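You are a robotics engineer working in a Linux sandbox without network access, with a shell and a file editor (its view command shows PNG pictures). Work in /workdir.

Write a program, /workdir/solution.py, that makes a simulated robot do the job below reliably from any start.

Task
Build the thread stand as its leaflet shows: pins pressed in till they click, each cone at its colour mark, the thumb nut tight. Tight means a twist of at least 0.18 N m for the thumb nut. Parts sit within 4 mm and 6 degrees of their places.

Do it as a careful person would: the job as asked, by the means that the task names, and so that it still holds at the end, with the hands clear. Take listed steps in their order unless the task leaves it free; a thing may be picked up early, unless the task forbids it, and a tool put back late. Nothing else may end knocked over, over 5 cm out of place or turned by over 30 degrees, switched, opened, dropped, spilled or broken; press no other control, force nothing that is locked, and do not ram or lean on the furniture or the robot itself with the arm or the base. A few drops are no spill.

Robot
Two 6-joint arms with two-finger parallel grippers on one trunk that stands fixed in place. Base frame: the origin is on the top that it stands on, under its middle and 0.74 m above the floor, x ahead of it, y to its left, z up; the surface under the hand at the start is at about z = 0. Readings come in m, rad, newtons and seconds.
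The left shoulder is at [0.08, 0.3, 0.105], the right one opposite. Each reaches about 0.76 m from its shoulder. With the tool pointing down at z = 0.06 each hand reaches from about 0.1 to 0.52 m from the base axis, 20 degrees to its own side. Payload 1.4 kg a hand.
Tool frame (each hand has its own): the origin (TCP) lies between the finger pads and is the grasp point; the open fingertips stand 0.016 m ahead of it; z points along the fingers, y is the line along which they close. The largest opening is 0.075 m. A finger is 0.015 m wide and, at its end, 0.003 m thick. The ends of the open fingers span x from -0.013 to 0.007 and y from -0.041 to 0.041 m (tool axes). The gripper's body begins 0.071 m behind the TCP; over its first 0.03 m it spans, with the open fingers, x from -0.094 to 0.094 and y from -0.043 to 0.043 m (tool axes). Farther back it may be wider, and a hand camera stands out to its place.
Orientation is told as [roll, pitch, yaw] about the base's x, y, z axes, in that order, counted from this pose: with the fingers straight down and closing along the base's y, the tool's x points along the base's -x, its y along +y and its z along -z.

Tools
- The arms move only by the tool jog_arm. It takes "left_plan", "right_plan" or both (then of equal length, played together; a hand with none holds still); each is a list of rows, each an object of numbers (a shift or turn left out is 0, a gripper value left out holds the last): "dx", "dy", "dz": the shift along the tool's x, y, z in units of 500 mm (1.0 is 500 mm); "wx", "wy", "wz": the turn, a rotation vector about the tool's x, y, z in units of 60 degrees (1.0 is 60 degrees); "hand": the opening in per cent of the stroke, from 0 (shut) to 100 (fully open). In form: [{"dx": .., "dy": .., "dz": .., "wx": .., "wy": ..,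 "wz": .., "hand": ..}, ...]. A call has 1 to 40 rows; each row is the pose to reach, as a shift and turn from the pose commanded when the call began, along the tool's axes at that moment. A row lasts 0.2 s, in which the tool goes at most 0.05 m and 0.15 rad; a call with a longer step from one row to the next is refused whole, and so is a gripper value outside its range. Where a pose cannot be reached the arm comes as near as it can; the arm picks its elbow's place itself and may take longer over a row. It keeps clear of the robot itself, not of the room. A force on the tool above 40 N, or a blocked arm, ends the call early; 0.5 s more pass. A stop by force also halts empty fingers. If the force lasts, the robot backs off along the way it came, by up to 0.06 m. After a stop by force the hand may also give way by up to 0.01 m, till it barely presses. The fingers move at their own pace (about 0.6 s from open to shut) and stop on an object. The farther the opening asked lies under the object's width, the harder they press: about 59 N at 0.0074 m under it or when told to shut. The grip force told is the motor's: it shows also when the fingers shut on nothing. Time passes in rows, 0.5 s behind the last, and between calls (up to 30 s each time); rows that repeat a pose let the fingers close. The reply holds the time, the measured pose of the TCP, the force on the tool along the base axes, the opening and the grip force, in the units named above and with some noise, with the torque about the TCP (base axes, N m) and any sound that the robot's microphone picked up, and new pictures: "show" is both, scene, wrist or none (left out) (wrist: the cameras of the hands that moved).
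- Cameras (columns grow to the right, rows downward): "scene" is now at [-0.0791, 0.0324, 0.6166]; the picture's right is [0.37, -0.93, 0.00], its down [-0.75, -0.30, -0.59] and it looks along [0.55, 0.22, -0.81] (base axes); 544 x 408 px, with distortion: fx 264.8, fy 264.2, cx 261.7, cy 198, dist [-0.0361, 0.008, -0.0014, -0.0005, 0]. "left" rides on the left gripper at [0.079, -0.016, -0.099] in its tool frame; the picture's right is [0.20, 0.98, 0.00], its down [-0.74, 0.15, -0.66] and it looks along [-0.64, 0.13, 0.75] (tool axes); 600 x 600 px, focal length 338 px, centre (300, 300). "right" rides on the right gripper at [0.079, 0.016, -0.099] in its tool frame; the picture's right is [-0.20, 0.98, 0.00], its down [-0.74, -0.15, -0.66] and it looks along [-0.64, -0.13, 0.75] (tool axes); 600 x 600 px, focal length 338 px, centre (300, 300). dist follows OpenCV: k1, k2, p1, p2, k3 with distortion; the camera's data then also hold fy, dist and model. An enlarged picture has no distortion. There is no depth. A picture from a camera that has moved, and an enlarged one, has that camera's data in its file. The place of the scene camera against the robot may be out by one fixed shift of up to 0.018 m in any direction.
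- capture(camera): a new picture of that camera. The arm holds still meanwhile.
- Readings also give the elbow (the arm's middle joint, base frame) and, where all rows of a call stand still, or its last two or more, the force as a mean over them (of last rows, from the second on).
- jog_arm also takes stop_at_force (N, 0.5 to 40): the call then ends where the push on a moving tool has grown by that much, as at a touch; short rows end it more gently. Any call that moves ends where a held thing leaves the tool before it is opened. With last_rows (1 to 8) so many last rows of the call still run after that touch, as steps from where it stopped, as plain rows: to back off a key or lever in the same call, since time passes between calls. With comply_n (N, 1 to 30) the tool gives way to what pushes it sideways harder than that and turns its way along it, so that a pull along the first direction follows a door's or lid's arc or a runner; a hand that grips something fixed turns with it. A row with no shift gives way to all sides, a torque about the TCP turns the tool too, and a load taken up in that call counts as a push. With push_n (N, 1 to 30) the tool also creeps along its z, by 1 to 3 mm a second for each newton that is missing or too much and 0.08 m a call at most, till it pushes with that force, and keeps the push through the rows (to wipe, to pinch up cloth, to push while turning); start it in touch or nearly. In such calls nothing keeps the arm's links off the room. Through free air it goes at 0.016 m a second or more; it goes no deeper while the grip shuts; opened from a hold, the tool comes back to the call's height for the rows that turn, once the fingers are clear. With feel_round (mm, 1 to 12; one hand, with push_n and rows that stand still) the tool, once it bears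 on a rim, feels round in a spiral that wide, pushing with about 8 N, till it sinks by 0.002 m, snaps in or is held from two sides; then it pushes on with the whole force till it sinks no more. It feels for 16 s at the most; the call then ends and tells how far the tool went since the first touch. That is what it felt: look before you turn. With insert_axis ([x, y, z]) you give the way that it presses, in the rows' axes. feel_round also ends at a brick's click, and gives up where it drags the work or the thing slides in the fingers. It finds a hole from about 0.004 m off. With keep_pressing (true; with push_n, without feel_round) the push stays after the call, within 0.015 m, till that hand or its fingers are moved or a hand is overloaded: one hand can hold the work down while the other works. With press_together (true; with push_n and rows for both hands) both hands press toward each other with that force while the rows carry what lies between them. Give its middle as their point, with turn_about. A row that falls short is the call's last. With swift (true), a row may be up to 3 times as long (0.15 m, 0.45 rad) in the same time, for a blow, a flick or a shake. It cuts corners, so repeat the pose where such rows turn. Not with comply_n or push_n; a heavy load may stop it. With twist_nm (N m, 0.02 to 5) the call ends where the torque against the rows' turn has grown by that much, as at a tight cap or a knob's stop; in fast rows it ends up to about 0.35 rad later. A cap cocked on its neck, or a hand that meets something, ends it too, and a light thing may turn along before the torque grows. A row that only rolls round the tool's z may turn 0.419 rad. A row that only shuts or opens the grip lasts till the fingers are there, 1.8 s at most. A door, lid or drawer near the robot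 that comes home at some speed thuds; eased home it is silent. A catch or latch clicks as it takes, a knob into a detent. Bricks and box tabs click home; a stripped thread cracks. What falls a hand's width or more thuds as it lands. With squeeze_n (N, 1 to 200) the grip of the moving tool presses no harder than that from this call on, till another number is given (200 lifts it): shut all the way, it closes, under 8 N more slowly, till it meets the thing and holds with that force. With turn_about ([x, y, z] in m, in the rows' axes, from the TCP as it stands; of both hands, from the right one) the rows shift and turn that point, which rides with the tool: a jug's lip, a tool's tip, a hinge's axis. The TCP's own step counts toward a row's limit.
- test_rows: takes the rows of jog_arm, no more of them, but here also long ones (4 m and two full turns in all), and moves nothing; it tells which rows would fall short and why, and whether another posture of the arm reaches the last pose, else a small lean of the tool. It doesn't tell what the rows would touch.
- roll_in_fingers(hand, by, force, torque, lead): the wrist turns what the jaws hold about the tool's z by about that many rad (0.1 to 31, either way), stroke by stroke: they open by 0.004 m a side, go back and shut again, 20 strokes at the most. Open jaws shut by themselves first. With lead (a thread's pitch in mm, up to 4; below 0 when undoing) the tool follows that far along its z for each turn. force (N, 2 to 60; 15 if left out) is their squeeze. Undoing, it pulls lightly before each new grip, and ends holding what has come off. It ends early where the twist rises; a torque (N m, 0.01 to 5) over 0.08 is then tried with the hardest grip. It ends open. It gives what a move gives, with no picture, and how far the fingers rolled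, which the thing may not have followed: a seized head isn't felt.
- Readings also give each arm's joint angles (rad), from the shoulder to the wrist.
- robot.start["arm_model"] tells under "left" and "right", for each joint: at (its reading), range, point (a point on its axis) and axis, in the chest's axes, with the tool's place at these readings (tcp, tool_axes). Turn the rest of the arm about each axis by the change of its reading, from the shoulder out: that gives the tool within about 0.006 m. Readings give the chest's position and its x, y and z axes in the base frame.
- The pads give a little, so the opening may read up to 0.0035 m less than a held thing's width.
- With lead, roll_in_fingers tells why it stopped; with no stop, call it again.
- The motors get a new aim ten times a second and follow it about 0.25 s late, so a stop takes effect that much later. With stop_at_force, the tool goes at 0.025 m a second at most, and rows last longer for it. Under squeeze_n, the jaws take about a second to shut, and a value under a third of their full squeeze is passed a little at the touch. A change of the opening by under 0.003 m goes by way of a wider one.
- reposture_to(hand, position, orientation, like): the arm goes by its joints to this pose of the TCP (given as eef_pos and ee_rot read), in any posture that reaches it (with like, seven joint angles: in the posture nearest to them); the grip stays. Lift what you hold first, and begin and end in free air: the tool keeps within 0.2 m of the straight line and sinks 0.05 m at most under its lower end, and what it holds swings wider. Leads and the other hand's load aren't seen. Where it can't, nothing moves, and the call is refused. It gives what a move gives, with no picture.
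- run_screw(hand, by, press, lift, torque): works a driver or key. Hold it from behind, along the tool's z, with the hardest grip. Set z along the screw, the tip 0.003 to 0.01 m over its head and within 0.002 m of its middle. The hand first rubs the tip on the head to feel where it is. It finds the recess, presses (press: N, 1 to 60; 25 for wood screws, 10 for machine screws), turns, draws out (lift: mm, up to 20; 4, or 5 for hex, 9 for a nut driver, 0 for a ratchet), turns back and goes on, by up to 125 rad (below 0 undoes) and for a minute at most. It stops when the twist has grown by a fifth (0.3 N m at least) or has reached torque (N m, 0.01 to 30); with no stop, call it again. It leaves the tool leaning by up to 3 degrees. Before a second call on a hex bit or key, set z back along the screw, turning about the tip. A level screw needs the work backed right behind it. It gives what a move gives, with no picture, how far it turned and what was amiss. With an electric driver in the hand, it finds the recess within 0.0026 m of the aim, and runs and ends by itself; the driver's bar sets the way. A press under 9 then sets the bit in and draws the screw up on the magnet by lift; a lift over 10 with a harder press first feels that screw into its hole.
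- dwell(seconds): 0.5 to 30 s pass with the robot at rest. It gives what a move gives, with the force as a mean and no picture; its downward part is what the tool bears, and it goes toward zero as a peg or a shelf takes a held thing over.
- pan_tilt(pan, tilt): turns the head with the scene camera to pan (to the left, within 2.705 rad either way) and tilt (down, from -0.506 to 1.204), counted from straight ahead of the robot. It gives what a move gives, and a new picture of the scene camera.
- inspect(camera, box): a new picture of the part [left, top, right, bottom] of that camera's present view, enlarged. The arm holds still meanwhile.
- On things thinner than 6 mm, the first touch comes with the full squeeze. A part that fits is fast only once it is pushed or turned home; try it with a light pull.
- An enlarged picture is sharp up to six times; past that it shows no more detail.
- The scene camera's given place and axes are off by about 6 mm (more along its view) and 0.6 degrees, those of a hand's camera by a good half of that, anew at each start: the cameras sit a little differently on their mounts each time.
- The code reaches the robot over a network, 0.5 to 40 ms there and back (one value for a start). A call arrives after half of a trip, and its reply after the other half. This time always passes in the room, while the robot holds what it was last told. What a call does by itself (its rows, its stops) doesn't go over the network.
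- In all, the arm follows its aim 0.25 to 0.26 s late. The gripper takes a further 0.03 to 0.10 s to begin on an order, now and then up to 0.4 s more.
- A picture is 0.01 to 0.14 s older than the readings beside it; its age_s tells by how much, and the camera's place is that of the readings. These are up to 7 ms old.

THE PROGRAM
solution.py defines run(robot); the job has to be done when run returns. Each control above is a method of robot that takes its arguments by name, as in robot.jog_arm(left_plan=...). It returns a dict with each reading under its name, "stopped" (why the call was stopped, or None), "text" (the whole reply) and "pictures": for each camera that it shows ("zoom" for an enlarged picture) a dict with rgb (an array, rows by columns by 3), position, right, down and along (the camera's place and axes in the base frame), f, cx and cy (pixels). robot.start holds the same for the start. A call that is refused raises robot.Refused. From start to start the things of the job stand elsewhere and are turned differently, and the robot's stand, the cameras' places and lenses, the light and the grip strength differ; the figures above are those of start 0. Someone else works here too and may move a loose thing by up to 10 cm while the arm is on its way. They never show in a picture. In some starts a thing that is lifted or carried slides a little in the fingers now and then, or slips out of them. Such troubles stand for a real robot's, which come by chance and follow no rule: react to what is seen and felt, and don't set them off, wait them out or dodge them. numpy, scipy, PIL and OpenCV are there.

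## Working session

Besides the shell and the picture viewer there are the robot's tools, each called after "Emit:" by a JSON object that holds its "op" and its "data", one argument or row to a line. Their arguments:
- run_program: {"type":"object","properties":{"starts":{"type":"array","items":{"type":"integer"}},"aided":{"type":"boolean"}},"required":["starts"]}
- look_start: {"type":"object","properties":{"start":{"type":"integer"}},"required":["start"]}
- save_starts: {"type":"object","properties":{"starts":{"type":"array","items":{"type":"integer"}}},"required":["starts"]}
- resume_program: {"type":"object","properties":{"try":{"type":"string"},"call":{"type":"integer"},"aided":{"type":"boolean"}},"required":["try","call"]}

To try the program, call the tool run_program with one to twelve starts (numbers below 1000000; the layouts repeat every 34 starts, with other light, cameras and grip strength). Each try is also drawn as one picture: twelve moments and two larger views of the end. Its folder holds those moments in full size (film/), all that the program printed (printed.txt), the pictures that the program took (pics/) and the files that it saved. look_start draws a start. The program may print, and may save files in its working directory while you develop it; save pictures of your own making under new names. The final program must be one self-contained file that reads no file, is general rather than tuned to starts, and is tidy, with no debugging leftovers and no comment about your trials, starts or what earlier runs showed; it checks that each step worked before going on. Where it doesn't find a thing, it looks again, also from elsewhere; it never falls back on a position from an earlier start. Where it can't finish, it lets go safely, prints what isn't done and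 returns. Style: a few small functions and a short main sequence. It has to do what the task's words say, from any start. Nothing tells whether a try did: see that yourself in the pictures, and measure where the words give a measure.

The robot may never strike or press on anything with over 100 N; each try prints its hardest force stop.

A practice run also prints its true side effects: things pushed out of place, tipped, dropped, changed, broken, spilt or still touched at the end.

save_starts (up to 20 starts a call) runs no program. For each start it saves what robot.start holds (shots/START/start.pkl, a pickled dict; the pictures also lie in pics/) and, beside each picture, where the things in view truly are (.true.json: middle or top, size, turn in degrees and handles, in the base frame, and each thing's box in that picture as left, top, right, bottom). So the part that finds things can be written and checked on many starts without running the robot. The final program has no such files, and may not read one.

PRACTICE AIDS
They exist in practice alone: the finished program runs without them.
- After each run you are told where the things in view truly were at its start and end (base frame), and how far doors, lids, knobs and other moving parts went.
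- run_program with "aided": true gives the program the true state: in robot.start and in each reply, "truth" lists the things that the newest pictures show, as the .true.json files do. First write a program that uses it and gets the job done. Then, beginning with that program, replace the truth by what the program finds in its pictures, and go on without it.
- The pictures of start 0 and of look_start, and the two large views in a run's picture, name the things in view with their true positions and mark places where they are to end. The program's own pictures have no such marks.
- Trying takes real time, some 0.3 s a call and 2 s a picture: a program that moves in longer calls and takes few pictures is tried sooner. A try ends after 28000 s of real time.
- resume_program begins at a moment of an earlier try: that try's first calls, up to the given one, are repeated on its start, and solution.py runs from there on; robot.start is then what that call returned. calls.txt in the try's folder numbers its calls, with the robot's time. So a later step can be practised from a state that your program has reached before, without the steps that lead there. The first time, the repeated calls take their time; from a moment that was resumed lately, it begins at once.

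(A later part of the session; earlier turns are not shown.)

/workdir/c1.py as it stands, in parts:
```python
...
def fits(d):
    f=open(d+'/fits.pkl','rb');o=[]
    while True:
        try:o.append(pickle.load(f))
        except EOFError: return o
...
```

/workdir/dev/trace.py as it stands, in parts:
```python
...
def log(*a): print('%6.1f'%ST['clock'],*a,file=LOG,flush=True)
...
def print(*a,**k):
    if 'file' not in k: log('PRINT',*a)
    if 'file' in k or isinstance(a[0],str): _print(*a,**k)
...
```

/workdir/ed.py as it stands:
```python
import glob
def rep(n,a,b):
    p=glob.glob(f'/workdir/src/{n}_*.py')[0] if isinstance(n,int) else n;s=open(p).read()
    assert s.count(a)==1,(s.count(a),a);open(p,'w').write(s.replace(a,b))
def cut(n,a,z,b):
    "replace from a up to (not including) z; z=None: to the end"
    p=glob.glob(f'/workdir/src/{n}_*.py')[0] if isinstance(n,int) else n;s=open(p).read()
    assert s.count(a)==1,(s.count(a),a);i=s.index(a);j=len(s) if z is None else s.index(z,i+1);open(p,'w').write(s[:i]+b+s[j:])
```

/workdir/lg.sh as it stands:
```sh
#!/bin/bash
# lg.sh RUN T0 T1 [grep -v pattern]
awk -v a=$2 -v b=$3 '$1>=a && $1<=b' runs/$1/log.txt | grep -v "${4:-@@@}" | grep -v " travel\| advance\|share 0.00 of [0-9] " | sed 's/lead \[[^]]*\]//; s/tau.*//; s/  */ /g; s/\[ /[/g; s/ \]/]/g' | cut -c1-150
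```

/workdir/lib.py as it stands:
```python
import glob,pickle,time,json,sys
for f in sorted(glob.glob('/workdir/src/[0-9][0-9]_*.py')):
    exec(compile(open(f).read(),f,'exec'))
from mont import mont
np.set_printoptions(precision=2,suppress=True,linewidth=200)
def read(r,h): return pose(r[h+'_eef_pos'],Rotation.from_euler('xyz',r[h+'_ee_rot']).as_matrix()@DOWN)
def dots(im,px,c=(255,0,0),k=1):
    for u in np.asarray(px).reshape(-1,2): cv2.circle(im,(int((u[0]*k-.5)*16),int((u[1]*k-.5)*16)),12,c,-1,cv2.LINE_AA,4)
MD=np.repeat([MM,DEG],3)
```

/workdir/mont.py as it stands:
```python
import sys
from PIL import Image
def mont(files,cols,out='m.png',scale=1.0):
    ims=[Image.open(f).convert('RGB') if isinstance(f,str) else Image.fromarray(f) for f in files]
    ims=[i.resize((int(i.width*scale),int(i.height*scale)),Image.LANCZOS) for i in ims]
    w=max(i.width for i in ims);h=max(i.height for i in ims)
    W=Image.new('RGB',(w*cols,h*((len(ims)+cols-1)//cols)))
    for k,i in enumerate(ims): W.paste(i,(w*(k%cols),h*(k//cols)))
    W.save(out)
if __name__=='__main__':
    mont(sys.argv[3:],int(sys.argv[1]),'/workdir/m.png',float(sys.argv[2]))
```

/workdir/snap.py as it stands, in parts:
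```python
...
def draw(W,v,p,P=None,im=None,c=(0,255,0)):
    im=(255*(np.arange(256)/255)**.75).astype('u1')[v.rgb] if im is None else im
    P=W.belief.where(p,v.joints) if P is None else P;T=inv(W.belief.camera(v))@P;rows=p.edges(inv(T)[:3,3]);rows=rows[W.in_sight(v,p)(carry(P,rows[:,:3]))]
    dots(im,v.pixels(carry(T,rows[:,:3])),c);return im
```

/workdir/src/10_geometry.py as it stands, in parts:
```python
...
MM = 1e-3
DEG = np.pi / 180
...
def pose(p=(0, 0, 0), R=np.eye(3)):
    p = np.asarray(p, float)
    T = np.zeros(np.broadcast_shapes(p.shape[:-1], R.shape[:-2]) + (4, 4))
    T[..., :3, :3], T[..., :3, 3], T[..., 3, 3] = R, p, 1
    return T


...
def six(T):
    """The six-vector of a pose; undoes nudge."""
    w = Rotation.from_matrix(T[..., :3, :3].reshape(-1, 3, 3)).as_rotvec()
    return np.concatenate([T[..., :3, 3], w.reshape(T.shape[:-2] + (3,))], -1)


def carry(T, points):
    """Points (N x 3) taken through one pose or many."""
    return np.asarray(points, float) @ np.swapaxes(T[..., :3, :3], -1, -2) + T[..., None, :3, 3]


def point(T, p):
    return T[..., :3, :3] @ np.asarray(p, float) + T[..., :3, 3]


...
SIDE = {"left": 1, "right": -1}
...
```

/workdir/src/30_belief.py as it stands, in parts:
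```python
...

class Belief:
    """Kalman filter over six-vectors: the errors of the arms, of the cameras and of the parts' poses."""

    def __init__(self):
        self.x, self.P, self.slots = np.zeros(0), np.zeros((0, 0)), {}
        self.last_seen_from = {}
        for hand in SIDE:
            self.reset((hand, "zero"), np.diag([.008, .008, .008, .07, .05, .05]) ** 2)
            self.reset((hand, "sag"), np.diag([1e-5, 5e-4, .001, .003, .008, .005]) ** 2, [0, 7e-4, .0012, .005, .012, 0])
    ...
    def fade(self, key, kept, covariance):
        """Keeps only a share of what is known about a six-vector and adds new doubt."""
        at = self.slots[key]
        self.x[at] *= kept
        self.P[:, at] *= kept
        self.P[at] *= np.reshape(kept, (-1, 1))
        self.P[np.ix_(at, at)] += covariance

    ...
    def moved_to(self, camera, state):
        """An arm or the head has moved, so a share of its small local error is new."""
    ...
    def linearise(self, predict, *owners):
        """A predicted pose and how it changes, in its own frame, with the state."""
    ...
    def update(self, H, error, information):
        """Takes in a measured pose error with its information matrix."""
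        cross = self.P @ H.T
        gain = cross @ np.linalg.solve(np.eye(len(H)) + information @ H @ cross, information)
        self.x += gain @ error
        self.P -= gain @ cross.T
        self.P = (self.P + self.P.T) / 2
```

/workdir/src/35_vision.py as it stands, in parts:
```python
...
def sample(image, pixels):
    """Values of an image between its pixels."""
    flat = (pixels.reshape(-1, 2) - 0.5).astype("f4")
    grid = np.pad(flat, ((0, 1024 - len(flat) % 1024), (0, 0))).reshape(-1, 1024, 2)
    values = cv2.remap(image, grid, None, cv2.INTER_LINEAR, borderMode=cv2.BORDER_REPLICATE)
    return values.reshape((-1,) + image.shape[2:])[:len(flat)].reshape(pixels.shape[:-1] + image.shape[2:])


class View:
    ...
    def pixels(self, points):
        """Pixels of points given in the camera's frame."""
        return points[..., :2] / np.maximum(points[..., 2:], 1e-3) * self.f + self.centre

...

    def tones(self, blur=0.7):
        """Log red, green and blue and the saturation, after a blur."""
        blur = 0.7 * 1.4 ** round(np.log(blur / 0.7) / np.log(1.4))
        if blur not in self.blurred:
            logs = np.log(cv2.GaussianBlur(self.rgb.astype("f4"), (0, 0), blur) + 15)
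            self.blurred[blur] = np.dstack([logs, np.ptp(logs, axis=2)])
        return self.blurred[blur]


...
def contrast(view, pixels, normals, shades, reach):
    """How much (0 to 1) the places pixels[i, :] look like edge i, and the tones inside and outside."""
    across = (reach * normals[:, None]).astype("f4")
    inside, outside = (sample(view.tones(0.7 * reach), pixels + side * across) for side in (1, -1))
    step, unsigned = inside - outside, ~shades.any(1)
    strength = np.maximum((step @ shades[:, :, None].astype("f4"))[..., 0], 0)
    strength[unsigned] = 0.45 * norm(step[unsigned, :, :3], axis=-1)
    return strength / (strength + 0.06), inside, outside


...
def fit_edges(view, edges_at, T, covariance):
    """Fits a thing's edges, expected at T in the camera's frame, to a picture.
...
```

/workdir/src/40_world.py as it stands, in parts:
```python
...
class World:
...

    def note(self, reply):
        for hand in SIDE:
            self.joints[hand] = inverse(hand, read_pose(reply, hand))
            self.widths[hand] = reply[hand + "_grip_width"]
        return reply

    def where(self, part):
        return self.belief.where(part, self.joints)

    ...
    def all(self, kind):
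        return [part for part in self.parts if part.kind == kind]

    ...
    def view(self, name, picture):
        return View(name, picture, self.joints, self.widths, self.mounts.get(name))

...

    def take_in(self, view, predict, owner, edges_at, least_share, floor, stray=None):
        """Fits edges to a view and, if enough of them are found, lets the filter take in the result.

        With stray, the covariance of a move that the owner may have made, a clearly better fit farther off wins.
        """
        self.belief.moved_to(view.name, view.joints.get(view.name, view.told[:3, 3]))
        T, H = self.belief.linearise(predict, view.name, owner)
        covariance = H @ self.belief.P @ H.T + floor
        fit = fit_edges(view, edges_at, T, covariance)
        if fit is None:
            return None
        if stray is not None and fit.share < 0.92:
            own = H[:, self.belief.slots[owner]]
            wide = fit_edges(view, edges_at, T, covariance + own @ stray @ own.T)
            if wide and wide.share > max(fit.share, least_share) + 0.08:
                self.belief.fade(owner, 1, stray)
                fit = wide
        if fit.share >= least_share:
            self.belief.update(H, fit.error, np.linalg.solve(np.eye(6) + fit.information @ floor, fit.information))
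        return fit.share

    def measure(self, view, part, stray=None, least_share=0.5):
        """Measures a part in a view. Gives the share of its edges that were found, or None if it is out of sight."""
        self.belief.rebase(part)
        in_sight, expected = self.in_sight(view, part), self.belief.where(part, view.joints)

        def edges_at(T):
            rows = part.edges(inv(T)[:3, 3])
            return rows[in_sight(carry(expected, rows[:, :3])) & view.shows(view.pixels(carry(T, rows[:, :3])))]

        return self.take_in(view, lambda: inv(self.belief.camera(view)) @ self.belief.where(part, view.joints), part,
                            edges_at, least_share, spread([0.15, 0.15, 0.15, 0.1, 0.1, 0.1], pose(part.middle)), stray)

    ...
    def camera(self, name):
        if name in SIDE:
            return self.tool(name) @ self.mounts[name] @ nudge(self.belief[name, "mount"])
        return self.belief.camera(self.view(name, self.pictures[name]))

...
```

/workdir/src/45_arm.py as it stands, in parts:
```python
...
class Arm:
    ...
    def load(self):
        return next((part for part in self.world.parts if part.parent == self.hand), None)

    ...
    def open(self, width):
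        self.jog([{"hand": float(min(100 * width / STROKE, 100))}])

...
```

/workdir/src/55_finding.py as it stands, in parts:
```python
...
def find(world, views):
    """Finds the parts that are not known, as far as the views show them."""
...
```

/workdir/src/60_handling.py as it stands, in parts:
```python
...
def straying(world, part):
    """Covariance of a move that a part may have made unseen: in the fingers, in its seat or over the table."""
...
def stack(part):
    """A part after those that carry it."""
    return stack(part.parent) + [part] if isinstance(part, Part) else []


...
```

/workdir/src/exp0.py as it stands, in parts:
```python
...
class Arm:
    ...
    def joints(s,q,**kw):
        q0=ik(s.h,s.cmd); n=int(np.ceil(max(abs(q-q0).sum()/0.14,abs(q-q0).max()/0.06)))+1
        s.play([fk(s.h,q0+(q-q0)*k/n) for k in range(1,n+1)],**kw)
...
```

```bash
cd /workdir; R=runs/018_start5/ov; Q=runs/018_start31/ov; python3 mont.py 3 0.75 $R/100.jpg $R/102.jpg $R/103.jpg $Q/057.jpg $Q/058.jpg $Q/060.jpg; ./lg.sh 018_start7 335 440 "see#\|approach" | cut -c1-150
```

```text
 340.2 push [-0. -0. -3.] miss [1.5 1.2 -0.5] F [0.2 -0.7 3.1] 
 340.2 height 9.8
 340.2 offset [-1.5 -0.1 11.] rot [0.2 -0. 0.1] TRUE [392. -74. 55.] tilt 0 yaw 152.0 est-true [-252.3 -77.2 11.]
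 342.5 slide [0. 0. 18.] miss [-0.1 3.1 3.3] F [0.1 -3.2 -6.3] w 6.6
 342.5 aim
 346.3 offset [-6.3 -0.1 17.4] rot [0.6 3.3 0.1] TRUE [392. -74. 55.] tilt 0 yaw 152.0 est-true [-254.3 -77.6 17.3]
 350.9 offset [3.8 0.4 20.2] rot [-0.1 -3.1 -0.3] TRUE [392. -74. 55.] tilt 0 yaw 152.0 est-true [-249.8 -76.4 20.1]
 355.4 offset [-1.2 1.4 13.5] rot [1. -2.5 -0.1] TRUE [392. -74. 55.] tilt 0 yaw 152.0 est-true [-253.8 -77.4 13.4]
 360.8 offset [-0.6 0.3 13.1] rot [-0.8 1.4 -0.8] TRUE [392. -74. 55.] tilt 0 yaw 152.0 est-true [-251. -75.1 13.1]
 362.9 slide [0. 0. 15.9] miss [0.2 1.9 2.8] F [-0.1 -2.6 -5.8] w 6.6
 362.9 aim
 366.9 offset [-1.1 1.3 12.9] rot [1.2 2.5 0.] TRUE [392. -74. 55.] tilt 0 yaw 152.0 est-true [-250.1 -75.4 12.8]
 371.4 offset [1.8 -2. 25.5] rot [-1.3 -1.2 -0.4] TRUE [392. -74. 55.] tilt 0 yaw 152.0 est-true [-250.1 -77.4 25.5]
 375.8 offset [-2. 2.3 15.8] rot [1.3 1.8 0.1] TRUE [392. -74. 55.] tilt 0 yaw 152.0 est-true [-251.7 -75. 15.8]
 383.7 push [-0. -0. -3.] miss [0.4 2. -0.7] F [-1.3 0. 3.6] 
 383.7 height 7.7
 383.7 offset [1.2 -1. 6.4] rot [0.4 -5.8 0.1] TRUE [392. -74. 55.] tilt 0 yaw 152.0 est-true [-253.5 -80. 6.1]
 383.7 lower
 386.5 slide [5.3 5.6 -7.3] miss [-2.3 -1.1 -6.1] F [-4.5 -5.9 2.1] w 6.6
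 389.4 push [-0. -0. -7.] miss [-0.7 -1.2 -2.] F [-0.3 1.2 7.8] 
 389.4 height 6.0
 392.6 push [-0. -0. -12.] miss [0.6 -1.4 0.9] F [-0.1 -1. 9.5] 
 392.6 height 4.1
 395.9 push [-0. -0. -16.] miss [1.6 -0.7 -0.5] F [0.3 -2. 11.8] 
 395.9 height 3.6
 399.4 push [-0. -0. -20.] miss [2.1 -0.5 -0.3] F [-0.6 -1.7 19.5] 
 399.4 height 2.9
 399.4 FAIL in lower the pin doesn't click
 399.4 FAIL in fit the pin doesn't click
 399.4 PRINT Trouble with the pin: the pin doesn't click.
 399.4 get_clear
 402.0 slide [0. 0. 35.] miss [-4.1 2.5 2.4] F [-0.6 -2. -5.2] w 6.6
 402.0 search
 402.0 take right pin
 402.0 fit pin
 402.0 hover
 402.0 offset [-0.2 -5.5 41.9] rot [-2.4 4.2 -0.5] TRUE [392. -74. 55.] tilt 0 yaw 152.0 est-true [-247.6 -78.2 41.7]
 402.0 enter
 402.0 aim
 406.7 offset [-0.7 0.7 11.2] rot [1.5 2.4 -0.4] TRUE [392. -74. 55.] tilt 0 yaw 152.0 est-true [-249.5 -76. 11.1]
 411.3 offset [2.6 -0.7 26.4] rot [-1.3 -2.2 -0.5] TRUE [392. -74. 55.] tilt 0 yaw 152.0 est-true [-250.5 -76.4 26.4]
 415.9 offset [-1.4 1.6 14.1] rot [1.3 -0.2 -0.2] TRUE [392. -74. 55.] tilt 0 yaw 152.0 est-true [-252.4 -76.4 14.1]
 421.1 offset [1. -0.8 7.5] rot [-0. -8.1 -0.5] TRUE [392. -74. 55.] tilt 0 yaw 152.0 est-true [-255.6 -80.4 7.]
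 421.1 lower
 424.3 slide [8.5 6.5 -9.] miss [-0. -1.2 -2.9] F [-4.4 -5.4 1.8] w 6.6
 427.2 push [-0. -0. -7.] miss [1.3 0.2 -0.7] F [-0.3 -2.6 7.5] 
 427.2 height 1.6
 430.4 push [-0. -0. -12.] miss [2.4 -0.1 1.4] F [-0.3 -1.5 8.8] 
 430.4 height -0.8
 433.7 push [-0. -0. -16.] miss [3. 0.4 0.6] F [-0.2 -0.5 13.] 
 433.7 height -2.2
 437.2 push [-0. -0. -20.] miss [3.7 1. 0.4] F [-1.8 -1.6 17.5] 
 437.2 height -3.4
 437.2 FAIL in lower the pin doesn't click
 437.2 FAIL in fit the pin doesn't click
 437.2 PRINT Trouble with the pin: the pin doesn't click.
 437.2 get_clear
 440.0 slide [0. 0. 35.] miss [-1.9 1.8 4.3] F [-0.9 -1.1 -5.9] w 6.6
 440.0 search
 440.0 take right pin
 440.0 fit pin
 440.0 hover
```

View /workdir/m.png

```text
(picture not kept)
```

```bash
cd /workdir; ./lg.sh 018_start31 120 160 "rack\|board\|base share" | cut -c1-140; awk '$1>=362 && $1<=422' runs/018_start7/log.txt | grep approach | sed 's/  */ /g'; cat snap.py; grep -n "see#" runs/018_start7/log.txt | awk '$2>=366 && $2<368' | head -3
```

```text
 127.9 see#46 right mast share 0.76 of 102 d [-2.8 -0.5 0.6 -0.9 0.1 -0.1]
 131.7 approach miss [1.1 0.1 3.3] 
 131.7 see#47 right mast share 0.70 of 96 d [-0.5 -5.5 2.9 1.7 -0.2 -2.8]
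 133.4 slide [-16.8 0.6 20.8] miss [0.7 0.3 4.] F [0.6 -1.5 -5.9] w 40.0
 133.4 see#48 right mast share 0.77 of 104 d [1.6 0.3 -1.6 -3.9 0.6 4.5]
 137.8 approach miss [-0.5 -0.3 -2.9] 
 137.8 see#49 right mast share 0.72 of 102 d [-2. -3.1 0.4 -0.7 0.1 0.6]
 140.4 slide [17.1 -2. -15.9] miss [-0.6 0. -1.9] F [-0.8 1.9 4.3] w 40.0
 140.4 grasp right mast
 141.4 shut w 15.2 60.3
 143.5 slide [0. 0. 35.] miss [2.7 1.2 10.7] F [-0.3 0.7 -7.] w 15.2
 143.5 see#50 right mast share 0.86 of 29 d [1.5 -1.3 -0. -1.3 -0.1 -0.2]
 143.5 fit mast
 143.5 hover
 148.6 see#51 right mast share 0.87 of 30 d [0. 0.4 -0.1 1.6 -0.4 0.3]
 148.6 see#52 scene mast share 0.70 of 57 d [-4.6 2.9 -10.5 -3.2 0.8 -1.2]
 148.6 offset [4.6 4.2 44.] rot [-2.5 0.4 -1.8] TRUE [325. 212. 173.] tilt 3 yaw 10.0 est-true [-8.8 12.5 -9.6]
 148.6 enter
 148.6 aim
 153.6 approach miss [-1.3 -0.3 12.7] 
 153.6 see#53 right mast share 0.76 of 29 d [-0.6 -3.1 7. -0.3 0.2 0.4]
 153.6 see#54 scene mast share 0.53 of 57 d [-3.5 1.4 -3. -0.6 0.5 0.9]
 153.6 offset [7.2 7.1 27.1] rot [-2.4 1.8 0.8] TRUE [331. 211. 150.] tilt 3 yaw 11.0 est-true [-14.5 11. -3.5]
 158.6 approach miss [-0.5 -0.1 4.8] 
 158.6 see#55 right mast share 0.83 of 29 d [0. -0.3 -0.2 0. -0. 0.1]
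 158.6 see#56 scene mast share 0.72 of 57 d [-1.9 -0.5 -2.4 -0. 0.3 0.]
 158.6 offset [1.9 1.1 29.7] rot [-0.3 0.4 0.1] TRUE [334. 214. 154.] tilt 0 yaw 10.0 est-true [-15.3 10.4 -4.8]
 366.9 approach miss [-0. -0.1 -0.9] lead [ 5.7 -15.7 19.1 -26.3 14.1 13.2]
 371.4 approach miss [ 0.5 0.3 -0.3] lead [ 2.5 -10.1 15.9 -25.9 15.3 11.2]
 375.8 approach miss [ 0.1 -0.3 0. ] lead [ -0.3 -10.4 14.7 -23.1 18.7 9.4]
 381.0 approach miss [-0.1 1.1 -3.1] lead [ 3.5 -9. 27. -38.7 18.4 10.9]
 406.7 approach miss [-0.6 0.4 -0.3] lead [ 4.4 -11.5 16.9 -25.4 18.4 14.6]
 411.3 approach miss [-0.3 -0.7 -0.4] lead [ 5.4 -10.9 16.7 -21.9 17.5 11.1]
 415.9 approach miss [ 0.3 -0. -0. ] lead [ 0.6 -14.3 18.3 -25.5 20. 9.9]
 421.1 approach miss [ 0.2 1. -1.4] lead [ 3.7 -8.1 21.3 -32.1 18.8 10.4]
import lib
from lib import *
def load(run,n):
    d=f'/workdir/runs/{run}/ov/{n:03d}';S=pickle.load(open(d+'.pkl','rb'))
    class R: start=pickle.load(open('/workdir/shots/0/start.pkl','rb'))
    W=World(R);B=W.belief;ob=lambda i:W.kit[i] if isinstance(i,int) else i
    W.joints,W.widths,W.mounts,B.x,B.last_seen_from=S['joints'],S['widths'],S['mounts'],S['x'],S['last'];B.slots={ob(k):x for k,x in S['slots'].items()}
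    L=np.zeros((len(B.x),)*2);L[np.tril_indices(len(L))]=S['L'];B.P=L@L.T;W.parts=[ob(i) for i in S['parts']]
    for p,(a,b,c,e) in zip(W.kit,S['kit']): p.parent,p.anchor,p.astray,p.fitted=ob(a),b,c,e
    W.pictures={k:{**x,'rgb':np.zeros(x['rgb'],'u1')} for k,x in S['pics'].items()}
    for a in W.arms.values(): a.command=a.q.copy()
    return W,W.view(S['name'],{**S['pic'],'rgb':cv2.imread(d+'_raw.jpg')[...,::-1].copy()})
def draw(W,v,p,P=None,im=None,c=(0,255,0)):
    im=(255*(np.arange(256)/255)**.75).astype('u1')[v.rgb] if im is None else im
    P=W.belief.where(p,v.joints) if P is None else P;T=inv(W.belief.camera(v))@P;rows=p.edges(inv(T)[:3,3]);rows=rows[W.in_sight(v,p)(carry(P,rows[:,:3]))]
    dots(im,v.pixels(carry(T,rows[:,:3])),c);return im
472: 366.9   see#105 right base share 1.00 of 133 d [-0.1  0.2 -0.   0.1  0.  -0.1]
473: 366.9   see#105 right pin share 0.78 of 85 d [ 0.2 -0.3  0.3 -0.2 -0.4 -0.1]
474: 366.9   see#106 scene base share 1.00 of 22 d [ 0. -0. -0. -0.  0.  0.]
```

```bash
cd /workdir; R=runs/018_start7/ov; Q=runs/018_start31/ov; python3 mont.py 4 0.62 $Q/046.jpg $Q/047.jpg $Q/048.jpg $Q/052.jpg $R/105.jpg $R/106.jpg $R/107.jpg $R/108.jpg; ./lg.sh 018_start7 366 376 "approach\|offset"
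```

```text
 366.9 see#105 right base share 1.00 of 133 d [-0.1 0.2 -0. 0.1 0. -0.1]
 366.9 see#105 right pin share 0.78 of 85 d [0.2 -0.3 0.3 -0.2 -0.4 -0.1]
 366.9 see#106 scene base share 1.00 of 22 d [0. -0. -0. -0. 0. 0.]
 366.9 see#106 scene pin share 0.89 of 65 d [1.1 0.9 -7.2 1.5 2.7 0.]
 371.4 see#107 right base share 0.97 of 147 d [-0.1 0.3 0. 0. -0. 0.]
 371.4 see#107 right pin share 0.90 of 84 d [1. -1.1 4.8 -1.5 -2.6 -0.]
 371.4 see#108 scene base share 1.00 of 24 d [0. 0. 0. 0. 0. -0.]
 371.4 see#108 scene pin share 0.80 of 48 d [-0.3 -0. 1.5 0.1 1.5 -0.4]
 375.8 see#109 right base share 0.99 of 145 d [0.4 -1. -0.1 -0. -0. -0.2]
 375.8 see#109 right pin share 0.78 of 83 d [-0. 0. 0. -0. -0. -0.1]
 375.8 see#110 scene base share 1.00 of 20 d [0. -0. 0. 0. 0. -0.]
 375.8 see#110 scene pin share 0.87 of 64 d [0.2 0.8 -3.2 1.3 2. 0.]
```

View /workdir/m.png

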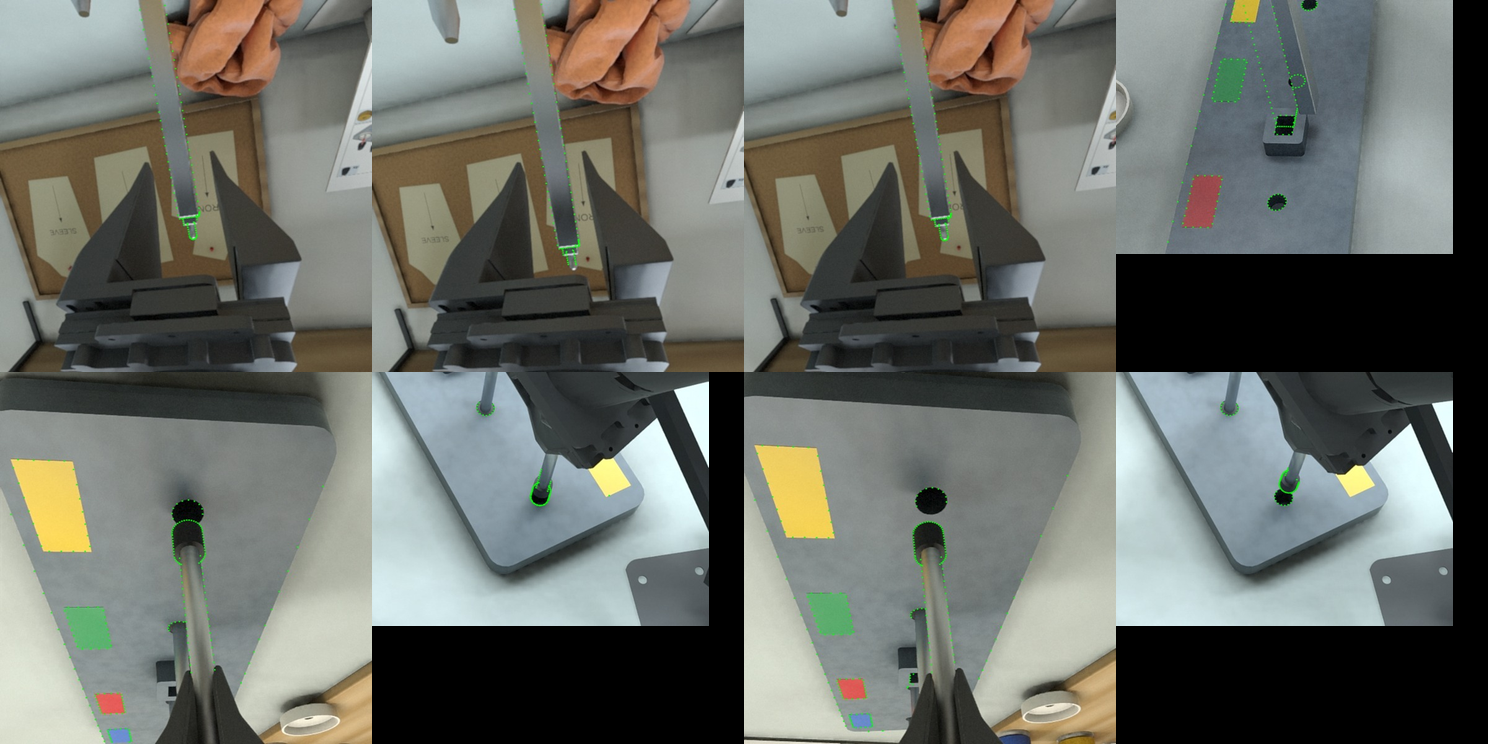

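```bash
cd /workdir; awk '$1>=275 && $1<=334' runs/018_start5/log.txt | grep -v "base share\|travel\|height" | sed 's/  */ /g; s/tau.*//; s/\[ /[/g; s/share //' | cut -c1-120
```

```text
 278.9 approach miss [-0.2 -0.3 2.2] lead [7.6 -17.6 11.4 -25.2 19.5 10. ]
 278.9 see#84 left mast 0.84 of 44 d [-1.3 0.4 0.5 0.1 0.1 -0.1]
 278.9 see#84 left nut 0.85 of 60 d [0.3 0. -0.1 -0. 0. 0. ]
 278.9 see#85 scene mast 0.88 of 50 d [-0. 0.1 -0. 0.1 -0. 0. ]
 278.9 see#85 scene nut 0.63 of 40 d [2. -0.2 -1.3 -0.6 4.3 -0.1]
 278.9 offset [1. 1.8 11.1] rot [-0.5 4.7 0.1] 
 283.6 approach miss [1.1 -0.3 -0.5] lead [7.7 -17.4 17.4 -33.2 18.8 11.1]
 283.6 see#86 left mast 0.95 of 42 d [-0.5 0.5 0.4 0.1 -0. 0.1]
 283.6 see#86 left nut 0.88 of 58 d [-0.1 0.2 0.7 0.3 -3.4 0.1]
 283.6 see#87 scene mast 0.91 of 54 d [-0. 0.1 -0. 0. -0. 0.1]
 283.6 see#87 scene nut 0.56 of 32 d [0.2 -0.2 -0.2 0.1 0. 0. ]
 283.6 offset [-0.2 -0.6 15.9] rot [0.5 -3.1 0.1] 
 289.5 approach miss [-3.2 -1.3 -5.6] lead [5.4 -17.1 28.6 -22.1 12.6 10.2]
 292.2 push [-0. -0. -3.] miss [-2.8 0.4 -0.6] lead [0.5 9. 12.8 47.6 -5.5 2.4] F [0.9 -0.1 3. ] 
 292.2 see#88 left mast 0.86 of 36 d [2.5 -0.4 -0.4 -0.1 -0.1 -0.4]
 292.2 see#88 left nut 0.87 of 58 d [-0.1 0.1 0.1 0.1 -0.2 0. ]
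 292.2 see#89 scene mast 0.93 of 43 d [0.5 1.2 -0. -0.6 0.3 -0.3]
 292.2 see#89 scene nut 0.29 of 35 d [0. 0. 0. 0. -0. 0.]
 292.2 offset [-3.3 1. 6.5] rot [-0.2 -1.5 0.9] 
 294.8 slide [0. 0. 18.5] miss [0.1 -0.2 4.3] lead [-1.3 16. -32.9 26.4 -1.5 -1.6] F [-5.4 0.7 -8.8] w 26.6
 294.8 aim
 299.5 approach miss [-0.4 -0.2 0.5] lead [5.6 -25.8 24.1 -38.1 22.2 8.6]
 299.5 see#90 left mast 0.88 of 43 d [-3.1 -0.7 -0.6 -0.3 -0.4 0.2]
 299.5 see#90 left nut 0.86 of 58 d [-0.3 0.1 0.1 -0. -0.4 0. ]
 299.5 see#91 scene mast 0.87 of 57 d [0.5 -1.5 -0. 0.7 0.2 0.6]
 299.5 see#91 scene nut 0.61 of 38 d [-1.2 -0.4 -0.1 0. 0.2 -0.1]
 299.5 offset [3.5 1.8 14.3] rot [0.2 1. -0.7] 
 304.3 approach miss [-0.4 -0.5 -0.1] lead [6.1 -19.1 16.1 -28.5 18.8 7.4]
 304.3 see#92 left mast 0.84 of 43 d [-0.2 0.1 -0.1 -0. 0. -0.1]
 304.3 see#92 left nut 0.82 of 60 d [0.1 0. 0. -0. -0.1 -0. ]
 304.3 see#93 scene mast 0.88 of 59 d [0. 0.1 -0. -0. -0. 0.2]
 304.3 see#93 scene nut 0.74 of 39 d [0.9 -0.1 -1.5 -0.3 3.9 -0. ]
 304.3 offset [-0.4 0.8 13.9] rot [-0.2 3.4 -0.1] 
 309.7 approach miss [-1.9 -0. -4.4] lead [5.9 -12.6 19.2 -17. 18.2 8.5]
 312.4 push [-0. -0. -3.] miss [-3. 1.3 -0.4] lead [1.8 11.4 8.2 57.6 -3.5 0.8] F [-1.4 0. 0.5] 
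 312.4 see#94 left mast 0.85 of 32 d [1. 1.7 -0.1 -0.9 0.4 -0.7]
 312.4 see#94 left nut 0.82 of 60 d [-0.5 0.1 1.3 0.1 -3.4 0. ]
 312.4 see#95 scene mast 0.80 of 41 d [-0.2 0.5 -0. -0.2 -0.1 0.1]
 312.4 see#95 scene nut 0.31 of 29 d [0. 0. 0. -0. -0. 0.]
 312.4 offset [-0.5 -0.9 6.3] rot [-0.3 -5.2 0.8] 
 314.9 slide [0. 0. 18.7] miss [-0.7 0.3 4.1] lead [0. 13.1 -29.7 26.8 -3.2 -1.8] F [-4.6 0.9 -9.3] w 26.6
 314.9 aim
 319.9 approach miss [0.6 0.2 0.4] lead [4.7 -21.1 18.6 -34.6 24.8 7.6]
 319.9 see#96 left mast 0.77 of 43 d [-1.4 -1.3 -0.5 0.3 -0.4 -0.2]
 319.9 see#96 left nut 0.90 of 58 d [0. 0.1 0.1 0.1 -0.5 0. ]
 319.9 see#97 scene mast 0.88 of 57 d [0.2 -1.3 -0. 0.6 0.1 0.6]
 319.9 see#97 scene nut 0.70 of 39 d [1.6 -0.2 -1.8 -0.5 2.3 -0.1]
 319.9 offset [2. 4.6 12.6] rot [-0.2 3.1 -0.6] 
 324.5 approach miss [0.5 0.3 0.5] lead [6.5 -19.7 15.9 -32.8 21.8 11.5]
 324.5 see#98 left mast 0.84 of 43 d [-0.6 -0. -0.1 -0. 0.1 0.1]
 324.5 see#98 left nut 0.83 of 59 d [-1. 0.1 1.4 0.3 -1.9 0.1]
 324.5 see#99 scene mast 0.85 of 53 d [-0. 0. -0. 0. -0. 0.2]
 324.5 see#99 scene nut 0.59 of 39 d [-0.2 -0. -1.4 0.1 5.8 -0. ]
 324.5 offset [0.5 -1.9 14.6] rot [0.3 4. -0. ] 
 330.0 approach miss [0.2 -0.4 -0.6] lead [6.9 -17. 15.5 -30.8 17.8 11.9]
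 330.0 see#100 left mast 0.96 of 27 d [-0.9 1.2 -0.1 -0.5 0.1 2.1]
 330.0 see#100 left nut 0.82 of 58 d [-0.3 0.2 1.5 -0.2 -6.5 0.2]
 330.0 see#101 scene mast 1.00 of 38 d [-0.1 -1.8 -0. 0.9 -0. 1.1]
 330.0 see#101 scene nut 0.42 of 24 d [0. 0. -0. 0. -0. -0.]
 330.0 offset [-0.2 1.8 2.9] rot [-0.4 -6.3 -2.6] 
 330.0 lower
 333.0 slide [0.2 -0.8 -2.9] miss [-8.4 1.5 -1.6] lead [-4.2 11.2 -22.2 59.2 14.4 -15.8] F [-4.5 3.2 -7.1] w 26.4
 333.0 let_go
```

```bash
cd /workdir; python3 - <<'E'
from ed import *
# claimed edges
rep(35,'''        if name in SIDE:
            self.joints[name] = inverse''','''        self.unclaimed = np.full(self.rgb.shape[:2], 99, "f4")
        if name in SIDE:
            self.joints[name] = inverse''')
rep(35,'''    def tones(self, blur=0.7):''','''    def claim(self, T, rows):
        """Marks the edges of a thing as explained, so that no other is fitted to them; keeps the distance from them."""
        free = np.ones(self.rgb.shape[:2], "u1")
        ends = np.stack([self.pixels(carry(T, rows[:, :3] + way * rows[:, 3:6])) for way in (-0.002, 0.002)], 1)
        cv2.polylines(free, ends.astype("i4"), False, 0)
        self.unclaimed = np.minimum(self.unclaimed, cv2.distanceTransform(free, cv2.DIST_L2, 3))

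    def tones(self, blur=0.7):''')
rep(35,'''    return strength / (strength + 0.06), inside, outside''','''    strength *= sample(view.unclaimed, pixels) > 0.7 + 0.7 * reach
    return strength / (strength + 0.06), inside, outside''')
cut(40,'''    def take_in(''','''    def measure(self''','''    def take_in(self, view, predict, owner, edges_at, least_share, floor, stray=None):
        """Fits edges to a view and, if enough of them are found, lets the filter take in the result.

        With stray, the covariance of a move that the owner may have made, a clearly better fit farther off wins,
        unless a good view since the last move of an arm has ruled that out.
        """
        self.belief.moved_to(view.name, view.joints.get(view.name, view.told[:3, 3]))
        T, H = self.belief.linearise(predict, view.name, owner)
        covariance = H @ self.belief.P @ H.T + floor
        fit = fit_edges(view, edges_at, T, covariance)
        if fit is None:
            return None
        if stray is not None:
            own, known = H[:, self.belief.slots[owner]], self.just_seen.get(owner, np.zeros((6, 6)))
            stray = in_series(stray, known)
            wide = fit.share < 0.92 and fit_edges(view, edges_at, T, covariance + own @ stray @ own.T)
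            if wide and wide.share > max(fit.share, least_share) + 0.08:
                self.belief.fade(owner, 1, stray)
                fit = wide
            if fit.share > 0.7:
                self.just_seen[owner] = known + own.T @ in_series(fit.information, covariance) @ own
                view.claim(fit.pose, edges_at(fit.pose))
        if fit.share >= least_share:
            self.belief.update(H, fit.error, in_series(fit.information, floor))
        return fit.share

''')
rep(40,'''    def note(self, reply):
''','''    def note(self, reply):
        self.just_seen = {}
''')
rep(30,'''class Belief:''','''def in_series(matrix, other):
    """The inverse of (the inverse of a matrix, plus another); it works for singular matrices too."""
    return np.linalg.solve(np.eye(len(matrix)) + matrix @ other, matrix)


class Belief:''')
rep(30,"gain = cross @ np.linalg.solve(np.eye(len(H)) + information @ H @ cross, information)","gain = cross @ in_series(information, H @ cross)")
E
cat > r1.py <<'E'
import sys;from snap import *
np.set_printoptions(precision=1,suppress=True);MD=np.repeat([MM,DEG],3)
def replay(run,ns,kinds):
    W,v=load(run,ns[0]);ims=[]
    for n in ns:
        v=load(run,n)[1];im=None
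        for k in kinds:
            p=next((p for p in W.all(k) if p.parent in SIDE),W.all(k)[0]);rel=lambda:inv(W.belief.camera(v))@W.where(p)@pose(p.middle);T0=rel()
            sh=W.measure(v,p,straying(W,p));print(n,v.name,k,sh and round(sh,2),six(inv(T0)@rel())/MD);im=draw(W,v,p,im=im)
        cv2.imwrite(f'/tmp/r{n}.png',im[...,::-1])
if __name__=='__main__':
    replay('018_start31',[51,52],['base','mast']);replay('018_start7',[105,106],['base','pin']);replay('018_start5',[92,93],['mast','nut'])
E
export OMP_NUM_THREADS=1 OPENBLAS_NUM_THREADS=1; python3 r1.py;  python3 mont.py 3 0.9 /tmp/r52.png /tmp/r106.png /tmp/r93.png
```

```text
51 right base None [ 0.8 -0.5 -0.  -0.  -0.   0.1]
51 right mast 0.87 [-0.   0.3 -0.1  1.8 -0.5  0.4]
52 scene base 0.88 [ 0.4 -0.3  0.4 -0.1  0.  -0. ]
52 scene mast 0.6 [ 1.3 -4.9 -4.6 -4.2  0.7 -0.3]
105 right base 1.0 [-0.1  0.2 -0.   0.1  0.  -0.1]
105 right pin 0.76 [ 0.2 -0.3  0.3 -0.2 -0.4 -0.1]
106 scene base 1.0 [ 0. -0. -0. -0.  0.  0.]
106 scene pin 0.69 [ 1.7 -0.1 -0.6  0.1  1.4 -0.2]
92 left mast 0.84 [-0.1 -0.  -0.2 -0.   0.  -0.1]
92 left nut 0.82 [ 0.1  0.   0.  -0.  -0.2 -0. ]
93 scene mast 0.88 [ 0.   0.1 -0.  -0.  -0.   0.1]
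93 scene nut 0.64 [ 0.2 -0.2 -0.2  0.   0.1 -0. ]
```

View /workdir/m.png

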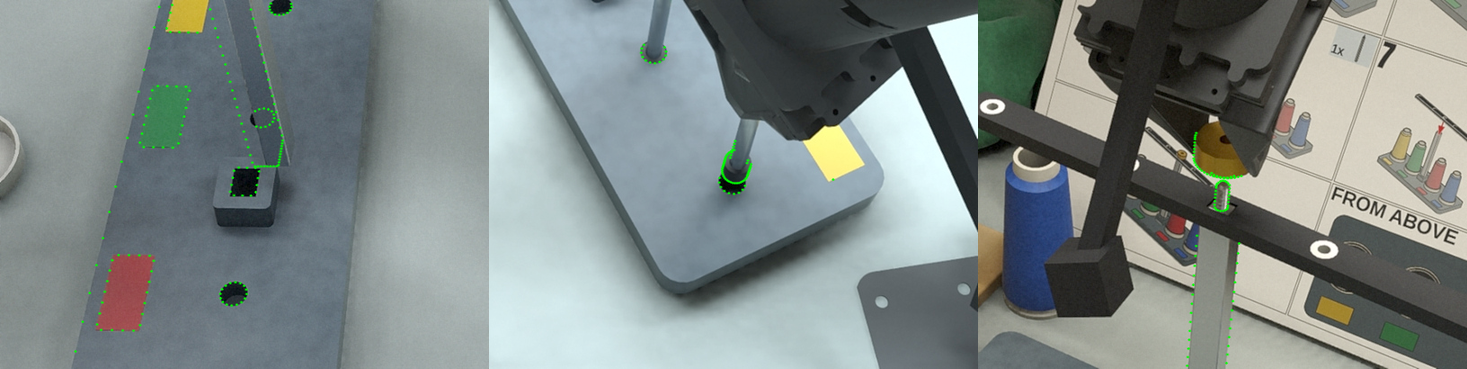

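```bash
cd /workdir; python3 - <<'E'
import cv2,numpy as np,pickle,glob,re
from lib import *
T=[]
for run in ['018_start31','018_start5']+[r[5:] for r in sorted(glob.glob('runs/01[5-7]_start5'))]:
    try: f=open(f'runs/{run}/fits.pkl','rb')
    except: continue
    L=open(f'runs/{run}/log.txt').read();a=L.find('fit mast');b=L.find('SEATED mast');ids={int(x) for x in re.findall(r'see#(\d+)',L[a:b])};got={}
    while True:
        try: n,name,fl,c,kind,col,P,sh=pickle.load(f)
        except EOFError: break
        if kind=='mast' and n in ids and name not in got:
            p=point(P,(0,0,.02));u=p[:2]/p[2]*fl+c;im=cv2.imread(f'runs/{run}/ov/{n:03d}_raw.jpg')
            if im is None or not(0<u[0]<im.shape[1] and 0<u[1]<im.shape[0]): continue
            got[name]=1;s=300/(0.11*fl/p[2]);t=cv2.warpAffine(im,np.array([[s,0,150-s*u[0]],[0,s,150-s*u[1]]]),(300,300),flags=cv2.INTER_CUBIC)
            cv2.putText(t,f'{run[:3]}_{run[9:]} {n} {name}',(3,14),0,.5,(0,255,255));T.append(t)
T=T[:10];T+=[T[0]*0]*(-len(T)%5);cv2.imwrite('m.png',np.vstack([np.hstack(T[i:i+5]) for i in range(0,len(T),5)]))
E
```

```text
(no output)
```

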